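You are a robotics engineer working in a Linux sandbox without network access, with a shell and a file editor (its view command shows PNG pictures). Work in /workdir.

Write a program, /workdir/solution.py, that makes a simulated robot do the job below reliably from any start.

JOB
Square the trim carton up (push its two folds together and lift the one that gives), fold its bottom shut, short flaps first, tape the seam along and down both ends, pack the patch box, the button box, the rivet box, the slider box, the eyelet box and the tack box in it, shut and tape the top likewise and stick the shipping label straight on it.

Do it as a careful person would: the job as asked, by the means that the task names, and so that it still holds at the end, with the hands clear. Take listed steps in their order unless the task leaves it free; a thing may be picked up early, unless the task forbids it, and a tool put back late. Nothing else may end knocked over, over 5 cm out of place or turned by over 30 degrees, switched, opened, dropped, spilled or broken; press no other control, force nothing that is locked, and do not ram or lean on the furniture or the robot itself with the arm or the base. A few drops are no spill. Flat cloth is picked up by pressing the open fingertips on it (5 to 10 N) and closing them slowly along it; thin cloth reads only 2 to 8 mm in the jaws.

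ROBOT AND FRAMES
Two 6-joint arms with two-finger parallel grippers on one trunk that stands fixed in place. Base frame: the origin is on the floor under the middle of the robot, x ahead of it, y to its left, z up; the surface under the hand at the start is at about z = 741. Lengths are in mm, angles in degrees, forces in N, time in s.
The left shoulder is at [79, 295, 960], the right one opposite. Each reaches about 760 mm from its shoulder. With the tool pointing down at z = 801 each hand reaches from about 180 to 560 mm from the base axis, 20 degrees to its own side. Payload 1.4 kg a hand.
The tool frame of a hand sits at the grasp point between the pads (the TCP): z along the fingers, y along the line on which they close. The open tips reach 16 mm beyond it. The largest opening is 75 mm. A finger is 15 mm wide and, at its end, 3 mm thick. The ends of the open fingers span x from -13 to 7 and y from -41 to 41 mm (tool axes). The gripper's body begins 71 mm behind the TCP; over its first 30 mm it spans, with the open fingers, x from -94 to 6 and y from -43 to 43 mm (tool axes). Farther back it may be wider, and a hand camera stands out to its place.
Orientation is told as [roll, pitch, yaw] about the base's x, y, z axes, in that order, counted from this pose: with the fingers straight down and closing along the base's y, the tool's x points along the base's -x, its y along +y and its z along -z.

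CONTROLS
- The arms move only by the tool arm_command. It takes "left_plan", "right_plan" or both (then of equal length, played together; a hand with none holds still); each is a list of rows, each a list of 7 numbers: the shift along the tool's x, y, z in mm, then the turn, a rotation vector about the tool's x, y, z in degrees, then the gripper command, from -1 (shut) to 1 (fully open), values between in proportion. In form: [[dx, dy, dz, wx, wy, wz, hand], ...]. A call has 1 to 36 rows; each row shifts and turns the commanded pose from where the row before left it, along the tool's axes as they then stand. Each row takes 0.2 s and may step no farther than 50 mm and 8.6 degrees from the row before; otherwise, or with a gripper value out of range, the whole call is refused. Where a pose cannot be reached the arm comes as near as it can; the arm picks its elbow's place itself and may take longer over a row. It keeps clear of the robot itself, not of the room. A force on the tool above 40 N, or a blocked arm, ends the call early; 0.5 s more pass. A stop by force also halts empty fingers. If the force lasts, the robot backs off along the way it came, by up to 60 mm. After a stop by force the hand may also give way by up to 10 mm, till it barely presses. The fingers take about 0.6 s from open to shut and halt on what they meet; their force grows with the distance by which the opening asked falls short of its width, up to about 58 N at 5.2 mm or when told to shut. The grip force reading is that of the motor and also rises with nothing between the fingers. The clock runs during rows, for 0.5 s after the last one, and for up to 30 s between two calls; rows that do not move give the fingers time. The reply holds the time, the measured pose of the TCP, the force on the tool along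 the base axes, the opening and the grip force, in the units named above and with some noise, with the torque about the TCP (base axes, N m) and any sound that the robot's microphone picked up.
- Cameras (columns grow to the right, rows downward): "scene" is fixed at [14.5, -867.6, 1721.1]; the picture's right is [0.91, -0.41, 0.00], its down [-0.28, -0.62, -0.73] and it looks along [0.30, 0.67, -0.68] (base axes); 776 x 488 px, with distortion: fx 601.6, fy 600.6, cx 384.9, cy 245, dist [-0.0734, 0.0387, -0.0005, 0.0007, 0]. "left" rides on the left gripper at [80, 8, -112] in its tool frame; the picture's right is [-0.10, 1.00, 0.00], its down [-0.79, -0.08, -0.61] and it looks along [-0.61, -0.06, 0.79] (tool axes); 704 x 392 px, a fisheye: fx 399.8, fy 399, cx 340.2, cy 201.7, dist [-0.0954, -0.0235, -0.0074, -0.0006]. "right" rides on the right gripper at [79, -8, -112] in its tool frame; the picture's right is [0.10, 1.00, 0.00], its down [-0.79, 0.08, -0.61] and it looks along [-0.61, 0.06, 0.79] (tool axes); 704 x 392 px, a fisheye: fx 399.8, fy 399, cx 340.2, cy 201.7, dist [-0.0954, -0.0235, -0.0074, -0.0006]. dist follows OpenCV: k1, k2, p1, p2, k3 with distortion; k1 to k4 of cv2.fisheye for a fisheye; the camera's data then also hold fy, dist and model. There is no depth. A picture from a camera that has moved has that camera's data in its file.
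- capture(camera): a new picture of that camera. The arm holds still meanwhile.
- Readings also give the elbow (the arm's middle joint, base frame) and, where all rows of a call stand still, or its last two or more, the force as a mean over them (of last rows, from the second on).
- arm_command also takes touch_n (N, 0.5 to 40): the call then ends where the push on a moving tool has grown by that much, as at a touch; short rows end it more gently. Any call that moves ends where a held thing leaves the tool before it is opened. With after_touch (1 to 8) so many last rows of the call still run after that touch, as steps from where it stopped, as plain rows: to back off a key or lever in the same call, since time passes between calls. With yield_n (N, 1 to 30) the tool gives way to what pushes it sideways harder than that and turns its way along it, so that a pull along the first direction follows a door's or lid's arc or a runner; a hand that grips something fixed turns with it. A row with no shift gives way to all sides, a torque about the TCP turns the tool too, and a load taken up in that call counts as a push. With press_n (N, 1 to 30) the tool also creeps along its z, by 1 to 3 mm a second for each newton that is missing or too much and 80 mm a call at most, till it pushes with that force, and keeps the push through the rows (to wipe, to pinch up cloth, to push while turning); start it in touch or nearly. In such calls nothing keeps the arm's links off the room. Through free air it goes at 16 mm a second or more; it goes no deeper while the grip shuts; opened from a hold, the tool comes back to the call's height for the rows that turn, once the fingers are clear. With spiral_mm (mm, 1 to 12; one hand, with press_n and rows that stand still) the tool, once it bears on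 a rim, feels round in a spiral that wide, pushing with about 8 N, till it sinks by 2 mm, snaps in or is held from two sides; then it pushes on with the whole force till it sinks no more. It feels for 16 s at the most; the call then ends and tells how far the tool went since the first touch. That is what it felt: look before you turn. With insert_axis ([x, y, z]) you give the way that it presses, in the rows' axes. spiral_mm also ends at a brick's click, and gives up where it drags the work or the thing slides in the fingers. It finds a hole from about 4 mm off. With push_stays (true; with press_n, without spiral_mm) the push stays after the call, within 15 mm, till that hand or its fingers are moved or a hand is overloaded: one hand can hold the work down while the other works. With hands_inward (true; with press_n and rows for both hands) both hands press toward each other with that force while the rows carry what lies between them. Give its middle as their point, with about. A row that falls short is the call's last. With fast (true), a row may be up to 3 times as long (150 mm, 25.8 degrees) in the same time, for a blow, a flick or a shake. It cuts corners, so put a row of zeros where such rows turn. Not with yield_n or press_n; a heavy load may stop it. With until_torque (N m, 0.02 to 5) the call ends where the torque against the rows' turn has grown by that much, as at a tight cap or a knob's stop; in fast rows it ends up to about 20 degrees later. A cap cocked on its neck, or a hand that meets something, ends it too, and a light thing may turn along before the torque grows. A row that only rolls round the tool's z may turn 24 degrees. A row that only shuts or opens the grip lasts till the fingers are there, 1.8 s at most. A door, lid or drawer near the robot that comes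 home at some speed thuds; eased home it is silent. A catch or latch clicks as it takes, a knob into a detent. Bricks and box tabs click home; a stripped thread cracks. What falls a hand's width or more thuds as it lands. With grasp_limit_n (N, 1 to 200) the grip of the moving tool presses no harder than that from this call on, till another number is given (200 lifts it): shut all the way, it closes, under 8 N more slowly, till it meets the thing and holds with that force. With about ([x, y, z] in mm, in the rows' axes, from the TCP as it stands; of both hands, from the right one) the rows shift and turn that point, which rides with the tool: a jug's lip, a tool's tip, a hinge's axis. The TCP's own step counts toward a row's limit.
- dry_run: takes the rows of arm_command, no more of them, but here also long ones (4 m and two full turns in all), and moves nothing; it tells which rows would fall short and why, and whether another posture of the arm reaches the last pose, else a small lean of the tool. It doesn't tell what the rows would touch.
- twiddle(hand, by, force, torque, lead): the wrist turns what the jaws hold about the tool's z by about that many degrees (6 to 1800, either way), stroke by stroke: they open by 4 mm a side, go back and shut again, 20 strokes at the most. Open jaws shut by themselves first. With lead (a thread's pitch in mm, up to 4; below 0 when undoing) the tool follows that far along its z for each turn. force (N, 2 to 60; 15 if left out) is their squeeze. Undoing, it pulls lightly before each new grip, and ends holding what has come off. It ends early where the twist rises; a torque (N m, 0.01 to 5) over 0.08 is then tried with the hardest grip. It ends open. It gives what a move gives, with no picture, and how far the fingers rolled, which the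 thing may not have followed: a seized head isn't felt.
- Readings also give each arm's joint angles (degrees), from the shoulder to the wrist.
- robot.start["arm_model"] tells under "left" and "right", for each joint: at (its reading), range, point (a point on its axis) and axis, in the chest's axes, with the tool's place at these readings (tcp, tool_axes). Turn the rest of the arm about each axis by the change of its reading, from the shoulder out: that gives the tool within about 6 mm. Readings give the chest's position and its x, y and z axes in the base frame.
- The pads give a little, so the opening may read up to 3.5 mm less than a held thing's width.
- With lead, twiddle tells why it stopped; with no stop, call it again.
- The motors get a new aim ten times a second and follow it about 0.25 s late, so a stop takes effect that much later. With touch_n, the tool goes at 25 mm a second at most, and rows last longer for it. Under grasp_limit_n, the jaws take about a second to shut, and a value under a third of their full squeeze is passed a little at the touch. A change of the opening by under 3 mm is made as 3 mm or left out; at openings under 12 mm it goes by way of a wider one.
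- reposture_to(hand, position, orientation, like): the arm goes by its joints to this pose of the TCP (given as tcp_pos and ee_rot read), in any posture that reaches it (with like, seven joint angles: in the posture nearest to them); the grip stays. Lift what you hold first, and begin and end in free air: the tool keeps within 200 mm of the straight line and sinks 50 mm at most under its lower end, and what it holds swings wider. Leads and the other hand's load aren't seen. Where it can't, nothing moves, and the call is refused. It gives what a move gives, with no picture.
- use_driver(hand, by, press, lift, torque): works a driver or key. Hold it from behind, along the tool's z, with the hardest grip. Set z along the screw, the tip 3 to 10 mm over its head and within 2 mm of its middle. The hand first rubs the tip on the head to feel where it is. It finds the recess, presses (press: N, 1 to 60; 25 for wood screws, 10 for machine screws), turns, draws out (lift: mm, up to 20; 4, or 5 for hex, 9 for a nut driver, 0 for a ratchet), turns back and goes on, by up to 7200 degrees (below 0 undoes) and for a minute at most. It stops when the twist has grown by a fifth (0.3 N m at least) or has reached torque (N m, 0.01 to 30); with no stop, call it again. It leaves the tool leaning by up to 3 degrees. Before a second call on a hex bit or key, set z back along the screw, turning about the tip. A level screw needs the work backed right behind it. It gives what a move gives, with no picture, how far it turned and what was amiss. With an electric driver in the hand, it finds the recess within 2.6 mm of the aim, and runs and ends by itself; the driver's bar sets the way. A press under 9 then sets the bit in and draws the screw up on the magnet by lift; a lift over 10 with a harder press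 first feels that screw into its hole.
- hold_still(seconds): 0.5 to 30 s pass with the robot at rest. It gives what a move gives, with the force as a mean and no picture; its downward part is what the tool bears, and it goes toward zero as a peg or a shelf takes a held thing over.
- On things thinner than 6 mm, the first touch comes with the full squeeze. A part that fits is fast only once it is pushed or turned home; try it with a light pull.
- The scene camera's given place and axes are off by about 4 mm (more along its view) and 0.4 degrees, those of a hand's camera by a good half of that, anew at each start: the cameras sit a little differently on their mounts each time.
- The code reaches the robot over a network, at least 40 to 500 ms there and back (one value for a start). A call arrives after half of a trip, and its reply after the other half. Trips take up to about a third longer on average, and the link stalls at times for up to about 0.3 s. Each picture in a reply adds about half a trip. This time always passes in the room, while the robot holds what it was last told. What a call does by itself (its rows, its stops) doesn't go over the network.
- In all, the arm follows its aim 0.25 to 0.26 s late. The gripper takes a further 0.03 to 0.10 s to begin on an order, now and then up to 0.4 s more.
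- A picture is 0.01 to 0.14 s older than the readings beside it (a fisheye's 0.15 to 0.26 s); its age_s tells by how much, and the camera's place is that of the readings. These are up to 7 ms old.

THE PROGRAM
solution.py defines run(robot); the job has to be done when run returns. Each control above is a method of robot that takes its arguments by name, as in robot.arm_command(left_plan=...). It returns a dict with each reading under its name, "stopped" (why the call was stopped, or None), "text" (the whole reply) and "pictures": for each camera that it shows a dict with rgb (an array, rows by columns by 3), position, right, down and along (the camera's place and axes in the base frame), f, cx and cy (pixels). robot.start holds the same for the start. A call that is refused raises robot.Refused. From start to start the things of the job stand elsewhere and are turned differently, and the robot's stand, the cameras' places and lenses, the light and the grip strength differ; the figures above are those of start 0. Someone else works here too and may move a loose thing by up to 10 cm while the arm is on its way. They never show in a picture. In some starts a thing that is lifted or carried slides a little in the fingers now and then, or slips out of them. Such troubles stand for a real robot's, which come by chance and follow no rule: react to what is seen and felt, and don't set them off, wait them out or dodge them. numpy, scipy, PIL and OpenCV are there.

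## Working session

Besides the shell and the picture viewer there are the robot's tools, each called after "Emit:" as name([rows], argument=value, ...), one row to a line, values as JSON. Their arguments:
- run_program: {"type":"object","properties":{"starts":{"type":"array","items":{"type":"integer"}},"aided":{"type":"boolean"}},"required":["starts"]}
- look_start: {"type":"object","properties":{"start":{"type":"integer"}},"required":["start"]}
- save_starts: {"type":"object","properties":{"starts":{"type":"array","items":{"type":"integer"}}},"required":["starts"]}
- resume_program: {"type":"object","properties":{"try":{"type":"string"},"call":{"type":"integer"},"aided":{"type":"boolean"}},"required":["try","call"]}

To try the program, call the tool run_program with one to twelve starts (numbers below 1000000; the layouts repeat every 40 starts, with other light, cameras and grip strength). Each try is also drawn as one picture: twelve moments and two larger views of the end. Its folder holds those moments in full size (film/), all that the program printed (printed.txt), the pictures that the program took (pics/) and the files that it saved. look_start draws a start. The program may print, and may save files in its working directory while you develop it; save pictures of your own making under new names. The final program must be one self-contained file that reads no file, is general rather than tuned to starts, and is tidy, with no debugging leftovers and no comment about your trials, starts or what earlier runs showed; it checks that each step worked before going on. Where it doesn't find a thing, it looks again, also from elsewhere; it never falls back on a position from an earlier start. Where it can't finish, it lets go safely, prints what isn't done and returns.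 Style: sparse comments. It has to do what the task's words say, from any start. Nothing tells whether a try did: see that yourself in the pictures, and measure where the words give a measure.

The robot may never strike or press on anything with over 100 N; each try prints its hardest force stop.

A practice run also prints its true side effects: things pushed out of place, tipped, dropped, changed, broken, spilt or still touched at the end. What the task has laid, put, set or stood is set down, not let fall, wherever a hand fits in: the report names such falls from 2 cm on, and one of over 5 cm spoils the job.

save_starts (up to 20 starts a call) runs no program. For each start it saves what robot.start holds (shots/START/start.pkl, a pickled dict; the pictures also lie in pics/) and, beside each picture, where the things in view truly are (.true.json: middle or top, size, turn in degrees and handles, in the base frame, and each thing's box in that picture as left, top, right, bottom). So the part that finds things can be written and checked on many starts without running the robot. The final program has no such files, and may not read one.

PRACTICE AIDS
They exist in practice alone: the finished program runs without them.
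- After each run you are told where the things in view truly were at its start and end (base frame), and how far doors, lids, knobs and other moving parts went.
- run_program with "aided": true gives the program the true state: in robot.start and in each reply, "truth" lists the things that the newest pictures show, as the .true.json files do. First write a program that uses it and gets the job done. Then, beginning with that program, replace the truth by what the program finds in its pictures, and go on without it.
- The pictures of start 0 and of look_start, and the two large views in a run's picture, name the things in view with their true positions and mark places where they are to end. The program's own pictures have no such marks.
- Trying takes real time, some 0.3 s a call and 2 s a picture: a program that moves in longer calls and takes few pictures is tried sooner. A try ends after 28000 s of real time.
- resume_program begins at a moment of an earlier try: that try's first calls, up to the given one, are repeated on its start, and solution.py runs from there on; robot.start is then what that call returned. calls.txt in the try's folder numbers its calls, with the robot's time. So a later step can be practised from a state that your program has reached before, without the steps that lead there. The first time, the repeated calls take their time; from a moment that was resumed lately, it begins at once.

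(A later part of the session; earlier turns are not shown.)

```bash
cd /workdir/tmp && export OMP_NUM_THREADS=1 && cat > tb1.py <<'E'
exec(open('lib.py').read())
from multiprocessing import Pool
TILTS = (np.eye(3), turn(EX, 180), turn(EX, 90), turn(EX, -90), rz(90) @ turn(EY, 90), rz(90) @ turn(EY, -90))
def fit2(view, name, guess, share=0.17):
    lies = [guess[1] @ T for T in TILTS[:1] + TILTS[2:] if abs(np.abs(T[2]) @ BOXES[name] / 2 - guess[2][2]) < 1]
    shapes = [box_shape(name, guess[0], R, "pale") for R in lies]
    shape = close_up([shape.moved(np.minimum(guess[0] - shape.centre, 0), yaw) for shape in shapes for yaw in (-15, 0, 15)], view, 20, (-5, 0, 5))
    s0=(shape.scores([view])[0,0], I(V(*shape.support([view]))*100))
    if shape.support([view])[1] < 0.7 or is_tipped(guess):
        shape = close_up([shape, box_about(name, True, [view], guess[0], "pale")], view, 5, (-2, 0, 2))
    s1=(shape.scores([view])[0,0], I(V(*shape.support([view]))*100))
    centre, R, half = box_of(name, shape)
    if sure(shape, [view], 0.1, 0.08 if is_tipped((centre, R, half)) else 0.2, share) or sure(shape, [view], 0.03, 0.6, share):
        return (centre, R if R[:, 0] @ guess[1][:, 0] > 0 else R @ rz(180), half),s0,s1
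    return None,s0,s1
def err(b,t):
    if b is None: return 'NONE',True
    h=t['foot_top_z'][1]-t['foot_top_z'][0]; e=(b[0]-V(*t['centre']))@b[1]
    return "h%d/%d e %s"%(2*b[2][2],h,I(e)), abs(2*b[2][2]-h)>3 or norm(e[:2])>9
def one(f):
    k,vs,a=load(f); v=vs[0]; t=v.truth[a[0]]
    o=err(fit_box(v,a[0],a[1]),t); b,s0,s1=fit2(v,a[0],a[1]); n=err(b,t)
    return name(f),a[0],err(a[1],t)[0],o,n,s0,s1
fs=pickle.load(open('tipped.pkl','rb'))
from collections import Counter
print(Counter(f.split('/')[-2] for f in fs))
sel=[];c=Counter()
for f in fs:
    d=f.split('/')[-2]; c[d]+=1
    if c[d]<=12: sel.append(f)
with Pool(2) as p: R=p.map(one,sel)
for r in R:
    if r[3][1] or r[4][1]: print(r[0],r[1],'guess',r[2],'| old',r[3][0],'| new',r[4][0],'%.1f %s -> %.1f %s'%(r[5]+r[6]))
print(len(R),sum(r[3][1] for r in R),sum(r[4][1] for r in R))
E
time python3 tb1.py
```

```text
Counter({'094_start21': 130, '131_start245': 18, '096_start21': 17, '099_start21': 12, '131_start246': 11, '081_start2': 8, '107_start125': 5, '059_start0': 1})
081:2:431 eyelet box guess h28/40 e 0,0,-5 | old h28/40 e -51,-14,-13 | new h28/40 e -51,-14,-13 15.9 17,50,62 -> 16.4 19,49,63
081:2:444 eyelet box guess h28/40 e 0,0,-5 | old h28/40 e -55,4,-13 | new h28/40 e -55,4,-13 16.8 20,61,50 -> 18.8 28,64,50
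081:2:453 eyelet box guess h28/40 e -40,57,-5 | old NONE | new NONE -9.1 10,-60,51 -> -4.7 5,-26,62
081:2:463 eyelet box guess h28/40 e 0,0,-5 | old NONE | new NONE 4.9 10,7,47 -> 4.9 10,7,46
096:21:195 eyelet box guess h40/40 e 1,2,-5 | old h28/40 e 0,3,-7 | new h40/40 e 0,0,-5 25.9 19,56,59 -> 25.9 19,56,59
096:21:273 eyelet box guess h40/40 e 1,0,-5 | old NONE | new h40/40 e 2,0,-4 26.0 20,54,59 -> 25.2 20,55,58
099:21:168 eyelet box guess h40/40 e 1,0,-5 | old NONE | new h40/40 e -1,2,-10 20.7 15,43,61 -> 28.0 21,56,61
131:245:358 patch box guess h50/50 e -3,0,-5 | old NONE | new h50/50 e -4,0,-5 54.3 41,92,52 -> 54.3 41,92,52
131:245:375 patch box guess h50/50 e 1,-1,-3 | old h36/50 e 1,-9,2 | new h50/50 e 1,-2,-3 44.3 51,61,35 -> 44.3 51,61,35
131:245:393 patch box guess h50/50 e 1,-1,-4 | old h36/50 e 2,-10,1 | new h50/50 e 1,-1,-3 44.4 51,61,35 -> 44.5 52,61,35
131:245:411 patch box guess h50/50 e 1,-2,-4 | old h36/50 e 2,-11,1 | new h50/50 e 2,-2,-3 44.5 51,61,35 -> 44.5 51,61,35
131:246:546 tack box guess h40/40 e -1,0,1 | old h40/40 e 0,17,2 | new h40/40 e 0,17,2 8.9 14,29,44 -> 9.0 14,29,44
131:246:550 tack box guess h40/40 e 0,17,2 | old h40/40 e -1,17,-6 | new h40/40 e -1,17,-6 17.1 15,58,42 -> 17.1 15,58,42
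131:246:559 tack box guess h40/40 e 2,16,1 | old h40/40 e 0,14,-2 | new h40/40 e 0,14,0 13.0 14,44,43 -> 13.0 13,47,43
131:246:561 tack box guess h40/40 e 0,14,1 | old h28/40 e 1,-11,-9 | new h28/40 e 2,-9,-8 27.6 44,71,43 -> 26.1 35,100,43
131:246:575 tack box guess h40/40 e 3,2,1 | old h28/40 e 1,-12,-10 | new h28/40 e 1,-11,-10 27.0 39,70,43 -> 25.7 28,100,44
131:246:589 tack box guess h40/40 e 2,0,1 | old h28/40 e 1,-14,-10 | new h40/40 e 1,-6,-4 27.3 39,71,43 -> 27.2 36,73,43
131:246:603 tack box guess h40/40 e 2,1,1 | old h28/40 e 1,-13,-10 | new h28/40 e 1,-10,-9 27.4 40,71,43 -> 26.1 29,99,44
73 18 10
real	0m43.670s
user	1m20.317s
sys	0m0.886s
```

```bash
cd /workdir/tmp && export OMP_NUM_THREADS=1 && sed -n 1,84p ../src/d_see.py && cat > tb2.py <<'E'
exec(open('tb1.py').read().split("def err")[0])
ims=[]
for n in ['131:246:546','131:246:561']:
    k,vs,a=load(path(n,'box')); v=vs[0]; t=v.truth[a[0]]
    im=cv2.resize(v.rgb,None,fx=3,fy=3)
    for T,col in zip(TILTS[:4],((255,0,0),(0,255,0),(0,0,255),(255,0,255))):
        sh=box_shape(a[0],V(*t['centre']),rz(t['yaw'])@T,'pale')
        for reach in (5,20):
            s=close_up([sh],v,reach,(-5,0,5)); print(n,reach,I(s.centre-V(*t['centre'])),'%.1f'%s.scores([v])[0,0],I(V(*s.support([v]))*100))
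            if reach==5 and col[2]:
                for f in s.sheets: draw(v,im,edges_of(f),col,3)
    u=(v.project(V(*t['centre'])[None])[0]*3).astype(int)
    ims.append(im[max(u[1]-200,0):u[1]+200,u[0]-260:u[0]+260])
save('m.png',ims,2,1)
E
python3 tb2.py
```

```text
# ---------------------------------------------------------------- seeing

WOOD, WHITE = V(150, 113, 72), V(221, 206, 190)
BINS = 12
# Hue, saturation and value ranges, in pictures that are balanced on the table's wood and on the whites.
PAINTS = {"card": ((23, 39), (0.38, 2), (0, 2)), "wood": ((23, 39), (0.36, 0.68), (0.22, 2)), "tape": ((28, 38), (0.76, 2), (0.2, 2)),
          "white": ((-99, 399), (-1, 0.3), (0.5, 2)), "pale": ((-99, 399), (-1, 0.33), (0.36, 2)),
          "grey": ((-99, 399), (-1, 0.3), (0, 0.42)), "black": ((-99, 399), (-1, 0.7), (-1, 0.21)), "any": ((-99, 399), (-1, 2), (-1, 9)),
          "red": ((-15, 16), (0.5, 2), (0.1, 2)), "orange": ((18, 29), (0.74, 2), (0.15, 2)), "yellow": ((37, 54), (0.7, 2), (0.15, 2)),
          "green": ((62, 142), (0.33, 2), (0.08, 0.7)), "blue": ((186, 240), (0.3, 2), (0.05, 2))}
LAYER = {name: BINS + i for i, name in enumerate(PAINTS)}
BOX_PAINT = dict(zip(BOXES, ("black", "blue", "orange", "red", "green", "yellow")))


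def hsv(rgb):
    h, s, v = np.moveaxis(cv2.cvtColor(np.float32(rgb / 255), cv2.COLOR_RGB2HSV), -1, 0)
    return (h + 40) % 360 - 40, s, v


def white_balance(views):
    pixels = np.vstack([view.rgb[::4, ::4][finger_mask(view)[::4, ::4] > 0] for view in views])
    h, s, v = hsv(pixels[None])
    by_wood = WOOD / np.median(pixels[((h > 18) & (h < 48) & (s > 0.28) & (s < 0.72) & (v > 0.2))[0]], 0)
    by_white = WHITE / np.median(pixels[pixels.min(1) >= np.percentile(pixels.min(1), 91)], 0)
    return np.sqrt(by_wood * by_white * by_wood[0] / by_white[0])


def blur(image, sigma):
    return cv2.GaussianBlur(image, (0, 0), sigma)


def edge_maps(rgb):
    """For each direction, how much a step or a dark line stands out from the texture around it."""
    light = blur(np.log(np.float32(rgb) + 14), 0.9)
    gy, gx = np.gradient(light, axis=(0, 1))
    (yy, _), (xy, xx) = map(np.gradient, np.gradient(blur(light.mean(2), 1.3)))
    y, x = np.mgrid[-5:6, -5:6]
    for angle in np.arange(BINS) * 180 / BINS:
        c, s = cos(angle), sin(angle)
        line = np.maximum(1 - np.abs(y * c - x * s), 0) * (np.hypot(x, y) < 5.7)
        line = np.float32(line / line.sum())
        step = cv2.filter2D(gy * c - gx * s, -1, line)
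        ridge = cv2.filter2D(xx * s * s - 2 * xy * s * c + yy * c * c, -1, line)
        response = np.maximum(np.sqrt((step * step) @ np.full(3, 1 / 3, np.float32)), 3 * ridge)
        yield response / (response + 0.006 + 1.5 * cv2.blur(np.minimum(response, 0.03), (21, 21)))


def atlases(view):
    """A picture's edge and colour maps, coarse (at half size) and fine; 128 stands for no evidence."""
    rgb = view.rgb * np.float32(view.gain)
    clear = cv2.erode(finger_mask(view), np.ones((3, 3)), borderValue=0)
    for *centre, radius in view.robot:
        ahead = (centre - view.p) @ view.R[:, 2]
        if ahead > radius:
            cv2.circle(clear, view.project(centre).astype(int).tolist(), int(1.2 * view.f[0] * radius / norm(centre - view.p)), 0, -1)
    coarse, fine = (np.empty((BINS + len(PAINTS), *clear[::k, ::k].shape), np.uint8) for k in (2, 1))

    def keep(layer, *maps):
        rough, fine[layer] = (128 + 127 * np.clip(values, -1, 1) * clear for values in maps)
        coarse[layer] = rough[::2, ::2]

    for layer, edges in enumerate(edge_maps(rgb)):
        spread = blur(cv2.dilate(edges, np.ones((5, 5))), 2)
        keep(layer, 2 * (spread - cv2.blur(spread, (31, 31))), 2 * (blur(cv2.dilate(edges, np.ones((3, 3))), 1) - cv2.blur(edges, (21, 21))) - 0.25)
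    channels = hsv(blur(rgb, 0.7))
    for name, ranges in PAINTS.items():
        within = [np.minimum(x - low, high - x) / soft for x, (low, high), soft in zip(channels, ranges, (3, 0.07, 0.05))]
        # Card looks like the table, so its colour can only speak against it.
        paint = np.clip(np.min(within, 0), -1, int(name != "card"))
        keep(LAYER[name], blur(paint, 2), paint)
    return coarse, fine


def evidence(view, level, local, layers):
    """What a picture's maps hold, from -1 to 1, at points given in the camera's frame."""
    if not hasattr(view, "maps"):
        view.maps = atlases(view)
    _, h, w = view.maps[level].shape
    u, v = np.moveaxis(view.local(local).astype(np.float32) / (2 - level), -1, 0)
    v = np.where((v >= 0) & (v <= h - 1) & (local[..., 2] > 0), v + np.float32(layers * h), np.float32(-9))
    return (cv2.remap(view.maps[level].reshape(-1, w), u, v, cv2.INTER_LINEAR, borderValue=128) - np.float32(128)) / 127

131:246:546 5 -1,4,-8 -6.5 3,-43,56
131:246:546 20 -10,16,6 -0.3 12,-25,56
131:246:546 5 -1,1,1 3.7 8,7,43
131:246:546 20 -1,1,1 3.7 8,7,43
131:246:546 5 -2,4,-2 8.5 30,0,54
131:246:546 20 -2,4,-2 8.5 30,0,54
131:246:546 5 -4,7,-7 3.7 25,-12,43
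131:246:546 20 -8,14,4 8.9 14,28,44
131:246:561 5 9,-11,-11 15.5 29,51,54
131:246:561 20 9,-11,-11 15.5 29,51,54
131:246:561 5 6,-6,-8 26.0 34,100,43
131:246:561 20 6,-6,-8 26.0 34,100,43
131:246:561 5 3,-3,-2 27.6 43,71,43
131:246:561 20 3,-2,-2 27.6 43,71,43
131:246:561 5 0,4,1 6.7 27,-19,56
131:246:561 20 0,4,1 6.7 27,-19,56
```

View /workdir/tmp/m.png

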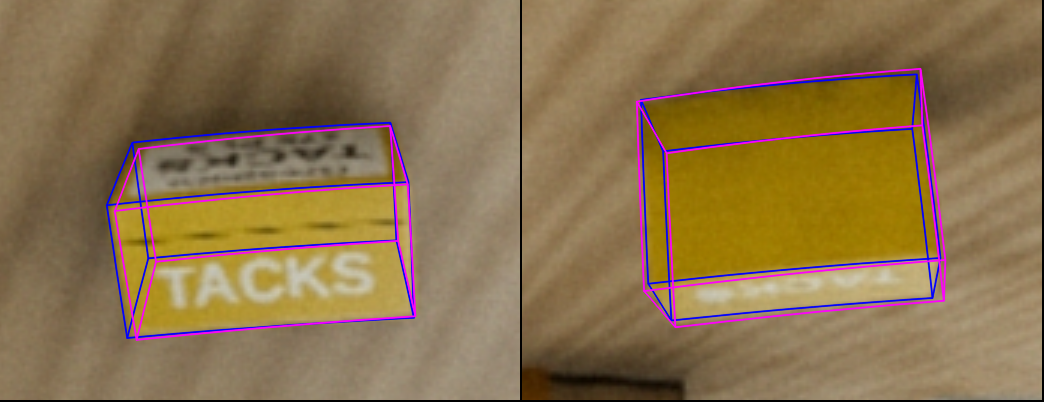

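```bash
cd /workdir/tmp && export OMP_NUM_THREADS=1 && cat > tb3.py <<'E'
exec(open('tb1.py').read().split("def fit2")[0])
import sys
W=float(sys.argv[1])
_bs=box_shape
def box_shape2(name, place, R, paper, spacing=5):
    half = BOXES[name] / 2
    centre = V(*place[:2], TABLE + np.abs(R[2]) @ half)
    sheets, label = faces(block(centre, half, R)), block(centre + R[:, 2] * half[2], half * V(0.88, 0.8, 0), R)
    shape = Shape(centre, R, spacing, sheets)
    for k, sheet in enumerate(sheets):
        shape.outline(sheet, 0.6)
        if k != 4:
            shape.fill(sheet, BOX_PAINT[name], (0.3 if k in (2, 3) else 0.6) * (W if sheet[0][2] > centre[2] + 5 and paper=='pale' else 1))
    shape.outline(label)
    shape.fill(label, paper, 0.3)
    shape.outline(block(label[0], half * V(0.94, 0.9, 0), R), 0.3, BOX_PAINT[name])
    return shape
def fit2(view, name, guess, share=0.17):
    global box_shape
    box_shape=box_shape2
    lies = [guess[1] @ T for T in TILTS[:1] + TILTS[2:] if abs(np.abs(T[2]) @ BOXES[name] / 2 - guess[2][2]) < 1]
    shapes = [box_shape(name, guess[0], R, "pale") for R in lies]
    fits = [close_up([shape.moved(np.minimum(guess[0] - shape.centre, 0), yaw) for yaw in (-15, 0, 15)], view, 20, (-5, 0, 5)) for shape in shapes]
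    fits = [(shape.scores([view]).max() + 2, shape) for shape in fits]
    shape=best(fits)
    s0=(shape.scores([view])[0,0], I(V(*shape.support([view]))*100))
    if shape.support([view])[1] < 0.7 or is_tipped(guess):
        other = close_up([box_about(name, True, [view], guess[0], "pale")], view, 5, (-2, 0, 2))
        shape = best(fits + [(other.scores([view]).max(), other)])
    s1=(shape.scores([view])[0,0], I(V(*shape.support([view]))*100))
    centre, R, half = box_of(name, shape)
    box_shape=_bs
    if sure(shape, [view], 0.1, 0.08 if is_tipped((centre, R, half)) else 0.2, share) or sure(shape, [view], 0.03, 0.6, share):
        return (centre, R if R[:, 0] @ guess[1][:, 0] > 0 else R @ rz(180), half),s0,s1
    return None,s0,s1
exec("def err"+open('tb1.py').read().split("def err")[1])
E
time python3 tb3.py 0.35
```

```text
Counter({'094_start21': 130, '131_start245': 18, '096_start21': 17, '099_start21': 12, '131_start246': 11, '081_start2': 8, '107_start125': 5, '059_start0': 1})
081:2:431 eyelet box guess h28/40 e 0,0,-5 | old h28/40 e -51,-14,-13 | new h28/40 e -41,-8,-9 15.9 17,50,62 -> 15.9 17,50,62
081:2:444 eyelet box guess h28/40 e 0,0,-5 | old h28/40 e -55,4,-13 | new h28/40 e -42,2,-10 16.8 20,61,50 -> 16.8 20,61,50
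081:2:453 eyelet box guess h28/40 e -40,57,-5 | old NONE | new NONE -9.1 10,-60,51 -> -4.1 6,-25,61
081:2:463 eyelet box guess h28/40 e 0,0,-5 | old NONE | new h40/40 e -1,3,-4 4.9 10,7,47 -> 23.9 18,75,52
094:21:100 button box guess h65/65 e 2,2,-1 | old h65/65 e 3,3,-4 | new NONE 20.0 50,43,37 -> 22.4 1,71,48
094:21:103 button box guess h65/65 e 2,2,-1 | old h65/65 e 4,2,-2 | new NONE 20.6 50,47,37 -> 23.9 2,75,46
096:21:195 eyelet box guess h40/40 e 1,2,-5 | old h28/40 e 0,3,-7 | new h40/40 e 0,0,-5 28.2 19,71,59 -> 28.2 19,71,59
096:21:273 eyelet box guess h40/40 e 1,0,-5 | old NONE | new h40/40 e 1,1,-4 28.3 20,70,59 -> 28.3 20,70,59
099:21:168 eyelet box guess h40/40 e 1,0,-5 | old NONE | new h40/40 e -2,4,-8 23.1 15,57,61 -> 23.1 15,57,61
099:21:182 eyelet box guess h40/29 e -17,14,-1 | old h28/29 e 1,-4,-10 | new h40/29 e 1,3,-4 22.6 9,84,50 -> 22.6 9,84,50
099:21:189 eyelet box guess h28/28 e 3,-3,-9 | old h28/28 e 1,-2,-7 | new NONE 10.6 17,24,53 -> 23.6 -3,72,54
099:21:195 eyelet box guess h28/28 e 3,2,-7 | old h28/28 e 3,3,-5 | new h40/28 e 1,4,2 19.8 24,58,51 -> 23.2 7,72,53
131:245:358 patch box guess h50/50 e -3,0,-5 | old NONE | new h50/50 e -4,0,-5 49.2 41,97,52 -> 49.2 41,97,52
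131:245:375 patch box guess h50/50 e 1,-1,-3 | old h36/50 e 1,-9,2 | new h50/50 e 1,-2,-3 50.1 51,85,35 -> 50.1 51,85,35
131:245:393 patch box guess h50/50 e 1,-1,-4 | old h36/50 e 2,-10,1 | new h50/50 e 1,-1,-3 50.2 52,84,35 -> 50.2 52,84,35
131:245:411 patch box guess h50/50 e 1,-2,-4 | old h36/50 e 2,-11,1 | new h50/50 e 2,-2,-3 50.4 51,84,35 -> 50.4 51,84,35
131:246:546 tack box guess h40/40 e -1,0,1 | old h40/40 e 0,17,2 | new h40/40 e 0,16,5 11.8 14,60,44 -> 11.8 14,60,44
131:246:550 tack box guess h40/40 e 0,17,2 | old h40/40 e -1,17,-6 | new h40/40 e 0,14,0 18.0 16,79,41 -> 18.0 16,79,41
131:246:559 tack box guess h40/40 e 2,16,1 | old h40/40 e 0,14,-2 | new h40/40 e 1,13,2 14.9 14,73,43 -> 14.9 14,73,43
131:246:561 tack box guess h40/40 e 0,14,1 | old h28/40 e 1,-11,-9 | new h40/40 e 1,-5,-2 29.9 44,89,43 -> 29.9 44,89,43
131:246:575 tack box guess h40/40 e 3,2,1 | old h28/40 e 1,-12,-10 | new h40/40 e 1,-3,-2 29.3 40,88,43 -> 29.3 40,88,43
131:246:589 tack box guess h40/40 e 2,0,1 | old h28/40 e 1,-14,-10 | new h40/40 e 1,-5,-2 29.4 39,88,43 -> 29.4 39,88,43
131:246:603 tack box guess h40/40 e 2,1,1 | old h28/40 e 1,-13,-10 | new h40/40 e 2,-4,-2 29.6 41,88,43 -> 29.6 41,88,43
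73 18 11
real	0m43.837s
user	1m20.426s
sys	0m0.925s
```

```bash
cd /workdir/tmp && export OMP_NUM_THREADS=1 && python3 - <<'E'
s=open('tb3.py').read()
s=s.replace("(shape.scores([view]).max() + 2, shape)","(merit(shape, view) + 0.04, shape)").replace("(other.scores([view]).max(), other)","(merit(other, view), other)")
s=s.replace("def fit2(view","def merit(shape, view):\n    return V(*shape.support([view])) @ (1, 0.3, 0)\ndef fit2(view",1) if False else s.replace("_bs=box_shape\n","_bs=box_shape\ndef merit(shape, view):\n    return V(*shape.support([view])) @ (1, 0.3, 0)\n",1)
open('tb3.py','w').write(s)
E
time python3 tb3.py 0.4
```

```text
Counter({'094_start21': 130, '131_start245': 18, '096_start21': 17, '099_start21': 12, '131_start246': 11, '081_start2': 8, '107_start125': 5, '059_start0': 1})
081:2:431 eyelet box guess h28/40 e 0,0,-5 | old h28/40 e -51,-14,-13 | new h28/40 e -29,-3,-6 15.9 17,50,62 -> 15.7 29,38,50
081:2:444 eyelet box guess h28/40 e 0,0,-5 | old h28/40 e -55,4,-13 | new h28/40 e -42,2,-10 16.8 20,61,50 -> 16.8 20,61,50
081:2:453 eyelet box guess h28/40 e -40,57,-5 | old NONE | new NONE -9.1 10,-60,51 -> -4.1 6,-25,61
081:2:463 eyelet box guess h28/40 e 0,0,-5 | old NONE | new h40/40 e -1,3,-4 4.9 10,7,47 -> 23.7 18,73,52
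096:21:195 eyelet box guess h40/40 e 1,2,-5 | old h28/40 e 0,3,-7 | new h40/40 e 0,0,-5 28.0 19,70,59 -> 28.0 19,70,59
096:21:273 eyelet box guess h40/40 e 1,0,-5 | old NONE | new h40/40 e 1,1,-4 28.1 20,68,59 -> 28.1 20,68,59
099:21:168 eyelet box guess h40/40 e 1,0,-5 | old NONE | new h40/40 e -2,4,-8 22.9 15,56,61 -> 22.9 15,56,61
131:245:358 patch box guess h50/50 e -3,0,-5 | old NONE | new h50/50 e -4,0,-5 49.5 41,96,52 -> 49.5 41,96,52
131:245:375 patch box guess h50/50 e 1,-1,-3 | old h36/50 e 1,-9,2 | new h50/50 e 1,-2,-3 49.7 51,83,35 -> 49.7 51,83,35
131:245:393 patch box guess h50/50 e 1,-1,-4 | old h36/50 e 2,-10,1 | new h50/50 e 1,-1,-3 49.8 52,82,35 -> 49.8 52,82,35
131:245:411 patch box guess h50/50 e 1,-2,-4 | old h36/50 e 2,-11,1 | new h50/50 e 2,-2,-3 49.9 51,82,35 -> 49.9 51,82,35
131:246:546 tack box guess h40/40 e -1,0,1 | old h40/40 e 0,17,2 | new h40/40 e 0,16,5 11.6 14,57,44 -> 11.6 14,57,44
131:246:550 tack box guess h40/40 e 0,17,2 | old h40/40 e -1,17,-6 | new h40/40 e 0,14,0 17.8 16,76,41 -> 17.8 16,76,41
131:246:559 tack box guess h40/40 e 2,16,1 | old h40/40 e 0,14,-2 | new h40/40 e 1,13,2 14.8 14,70,43 -> 14.8 14,70,43
131:246:561 tack box guess h40/40 e 0,14,1 | old h28/40 e 1,-11,-9 | new h40/40 e 1,-3,-2 29.7 44,87,43 -> 29.7 44,87,43
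131:246:575 tack box guess h40/40 e 3,2,1 | old h28/40 e 1,-12,-10 | new h40/40 e 1,-2,-1 29.2 40,86,43 -> 29.2 40,86,43
131:246:589 tack box guess h40/40 e 2,0,1 | old h28/40 e 1,-14,-10 | new h40/40 e 1,-5,-2 29.3 39,87,43 -> 29.3 39,87,43
131:246:603 tack box guess h40/40 e 2,1,1 | old h28/40 e 1,-13,-10 | new h40/40 e 2,-4,-2 29.4 41,86,43 -> 29.4 41,86,43
73 18 6
real	0m45.163s
user	1m22.708s
sys	0m0.777s
```

```bash
cd /workdir/tmp && export OMP_NUM_THREADS=1 && python3 - <<'E'
from ed import *
between('src/d_see.py','def fit_box(','    centre, R, half = box_of(name, shape)','''def fit_box(view, name, guess, share=0.17):
    """The box near a guess, however it lies; or None."""
    def rated(shape, bonus=0.0):
        return V(*shape.support([view])) @ (1, 0.25, 0) + bonus, shape

    lies = [guess[1] @ R for R in TILTS[:5] if abs(np.abs(R[2]) @ BOXES[name] / 2 - guess[2][2]) < 1]
    fits = [rated(close_up([shape.moved(np.minimum(guess[0] - shape.centre, 0), yaw) for yaw in (-15, 0, 15)], view, 20, (-5, 0, 5)), 0.04)
            for shape in (box_shape(name, guess[0], R, "pale") for R in lies)]
    if best(fits).support([view])[1] < 0.7 or is_tipped(guess):
        fits.append(rated(close_up([box_about(name, True, [view], guess[0], "pale")], view, 5, (-2, 0, 2))))
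    shape = best(fits)
''')
sub('src/d_see.py','''    tilts = (np.eye(3), turn(EX, 180), turn(EX, 90), turn(EX, -90), turn(EY, 90), turn(EY, -90))[:6 if tipped else 1]
    shapes = [shape.moved(0, yaw) for shape in [box_shape(name, spot, R, paper, 8) for R in tilts] for yaw in range(0, 180, 15)]
''','''    lies = [box_shape(name, spot, R, paper, 8) for R in TILTS[:6 if tipped else 1]]
    shapes = [shape.moved(0, yaw) for shape in lies for yaw in range(0, 180, 15)]
''')
sub('src/d_see.py','''"green", "yellow")))
''','''"green", "yellow")))
TILTS = np.eye(3), turn(EX, 90), turn(EX, -90), rz(90) @ turn(EY, 90), rz(90) @ turn(EY, -90), turn(EX, 180)
''')
sub('src/d_see.py','''            shape.fill(sheet, BOX_PAINT[name], 0.3 if k in (2, 3) else 0.6)
''','''            glossy = paper == "pale" and sheet[0][2] > centre[2] + 5
            shape.fill(sheet, BOX_PAINT[name], (0.3 if k in (2, 3) else 0.6) * (0.4 if glossy else 1))
''')
E
cat > tb4.py <<'E'
exec(open('lib.py').read())
from multiprocessing import Pool
import random
O={}
exec("".join(open(f).read() for f in sorted(glob.glob("/workdir/old/src_131/*.py"))),O); O['note']=note
def err(b,t):
    if b is None: return 'NONE',True
    h=t['foot_top_z'][1]-t['foot_top_z'][0] if 'foot_top_z' in t else t['size'][2]; e=(b[0]-V(*t['centre']))@b[1]
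    return "h%d/%d e %s"%(2*b[2][2],h,I(e)), abs(2*b[2][2]-h)>3 or norm(e[:2])>10
def one(f):
    k,vs,a=load(f); v=vs[0]; t=v.truth.get(a[0])
    if not t: return None
    return name(f),a[0],err(a[1],t)[0],err(O['fit_box'](v,a[0],a[1]),t),err(fit_box(v,a[0],a[1]),t)
from collections import Counter
sel=[];c=Counter()
for f in pickle.load(open('tipped.pkl','rb')):
    d=f.split('/')[-2]; c[d]+=1
    if c[d]<=12: sel.append(f)
fs=[f for f in sorted(glob.glob('/workdir/runs/1[1-3]*/see_*_box.pkl')) if f not in sel]; random.seed(1); print(len(fs))
sel+=random.sample(fs,500)
with Pool(2) as p: R=[r for r in p.map(one,sel) if r]
for r in R:
    if r[3][1] or r[4][1]: print(r[0],r[1],'guess',r[2],'| old',r[3][0],'| new',r[4][0])
print(len(R),sum(r[3][1] for r in R),sum(r[4][1] for r in R))
E
time python3 tb4.py
```

```text
1763multiprocessing.pool.RemoteTraceback: 
"""
Traceback (most recent call last):
  File "/workdir/tmp/tb4.py", line 13, in one
    return name(f),a[0],err(a[1],t)[0],err(O['fit_box'](v,a[0],a[1]),t),err(fit_box(v,a[0],a[1]),t)
                                           ~~~~~~~~~~~~^^^^^^^^^^^^^
  File "<string>", line 1095, in fit_box
  File "<string>", line 940, in sure
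NameError: name 'I' is not defined
"""

The above exception was the direct cause of the following exception:

Traceback (most recent call last):
  File "/workdir/tmp/tb4.py", line 21, in <module>
    with Pool(2) as p: R=[r for r in p.map(one,sel) if r]
                                     ~~~~~^^^^^^^^^
NameError: name 'I' is not defined

real	0m2.970s
user	0m3.730s
sys	0m0.326s
```

```bash
cd /workdir/tmp && export OMP_NUM_THREADS=1 && sed -i "s/O\['note'\]=note/O['note']=note; O['I']=I/" tb4.py && time python3 tb4.py
```

```text
1763
081:2:431 eyelet box guess h28/40 e 0,0,-5 | old h28/40 e -51,-14,-13 | new h28/40 e -29,-3,-6
081:2:444 eyelet box guess h28/40 e 0,0,-5 | old h28/40 e -55,4,-13 | new h28/40 e -42,2,-10
081:2:453 eyelet box guess h28/40 e -40,57,-5 | old NONE | new NONE
081:2:463 eyelet box guess h28/40 e 0,0,-5 | old NONE | new h40/40 e -1,3,-4
096:21:195 eyelet box guess h40/40 e 1,2,-5 | old h28/40 e 0,3,-7 | new h40/40 e 0,0,-5
096:21:273 eyelet box guess h40/40 e 1,0,-5 | old NONE | new h40/40 e 1,1,-4
099:21:168 eyelet box guess h40/40 e 1,0,-5 | old NONE | new h40/40 e -2,4,-8
131:245:358 patch box guess h50/50 e -3,0,-5 | old NONE | new h50/50 e -4,0,-5
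131:245:375 patch box guess h50/50 e 1,-1,-3 | old h36/50 e 1,-9,2 | new h50/50 e 1,-2,-3
131:245:393 patch box guess h50/50 e 1,-1,-4 | old h36/50 e 2,-10,1 | new h50/50 e 1,-1,-3
131:245:411 patch box guess h50/50 e 1,-2,-4 | old h36/50 e 2,-11,1 | new h50/50 e 2,-2,-3
131:246:546 tack box guess h40/40 e -1,0,1 | old h40/40 e 0,17,2 | new h40/40 e 0,16,5
131:246:550 tack box guess h40/40 e 0,17,2 | old h40/40 e -1,17,-6 | new h40/40 e 0,14,0
131:246:559 tack box guess h40/40 e 2,16,1 | old h40/40 e 0,14,-2 | new h40/40 e 1,13,2
131:246:561 tack box guess h40/40 e 0,14,1 | old h28/40 e 1,-11,-9 | new h40/40 e 1,-3,-2
131:246:575 tack box guess h40/40 e 3,2,1 | old h28/40 e 1,-12,-10 | new h40/40 e 1,-2,-1
131:246:589 tack box guess h40/40 e 2,0,1 | old h28/40 e 1,-14,-10 | new h40/40 e 1,-5,-2
131:246:603 tack box guess h40/40 e 2,1,1 | old h28/40 e 1,-13,-10 | new h40/40 e 2,-4,-2
131:242:052 patch box guess h36/36 e -45,-87,-5 | old NONE | new NONE
123:212:505 eyelet box guess h28/28 e -1,0,1 | old h28/28 e -12,4,-3 | new h28/28 e -12,4,-3
120:76:052 slider box guess h30/30 e 29,51,-3 | old NONE | new NONE
121:201:035 eyelet box guess h28/28 e -89,-3,0 | old NONE | new NONE
122:211:428 slider box guess h30/30 e 60,7,1 | old NONE | new NONE
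123:225:615 slider box guess h30/30 e -16,-93,-3 | old NONE | new NONE
121:201:037 eyelet box guess h28/28 e -89,-3,0 | old NONE | new NONE
128:230:196 patch box guess h36/36 e -4,-57,-5 | old h36/36 e 1,-4,4 | new h50/36 e 0,-6,4
121:201:425 slider box guess h30/30 e 10,-4,1 | old h30/30 e 10,-5,2 | new h30/30 e 10,-5,2
121:201:421 slider box guess h30/30 e -3,-1,1 | old h30/30 e 10,-4,1 | new h30/30 e 10,-4,1
123:225:613 slider box guess h30/30 e -16,-93,-3 | old NONE | new NONE
121:208:053 slider box guess h30/30 e -68,56,-3 | old NONE | new NONE
123:223:406 rivet box guess h30/30 e -4,0,-4 | old h30/30 e -17,4,0 | new h30/30 e -17,4,0
573 30 19
real	3m42.061s
user	6m20.850s
sys	0m9.174s
```

```bash
cd /workdir && python3 final.py && cp solution.py old/final_132.py && rm -rf old/src_132 && cp -r src old/src_132 && wc -l solution.py && python3 -c "import solution"
```

```text
unused: [] dev: []
2443 lines; longest 167
2443 solution.py
```

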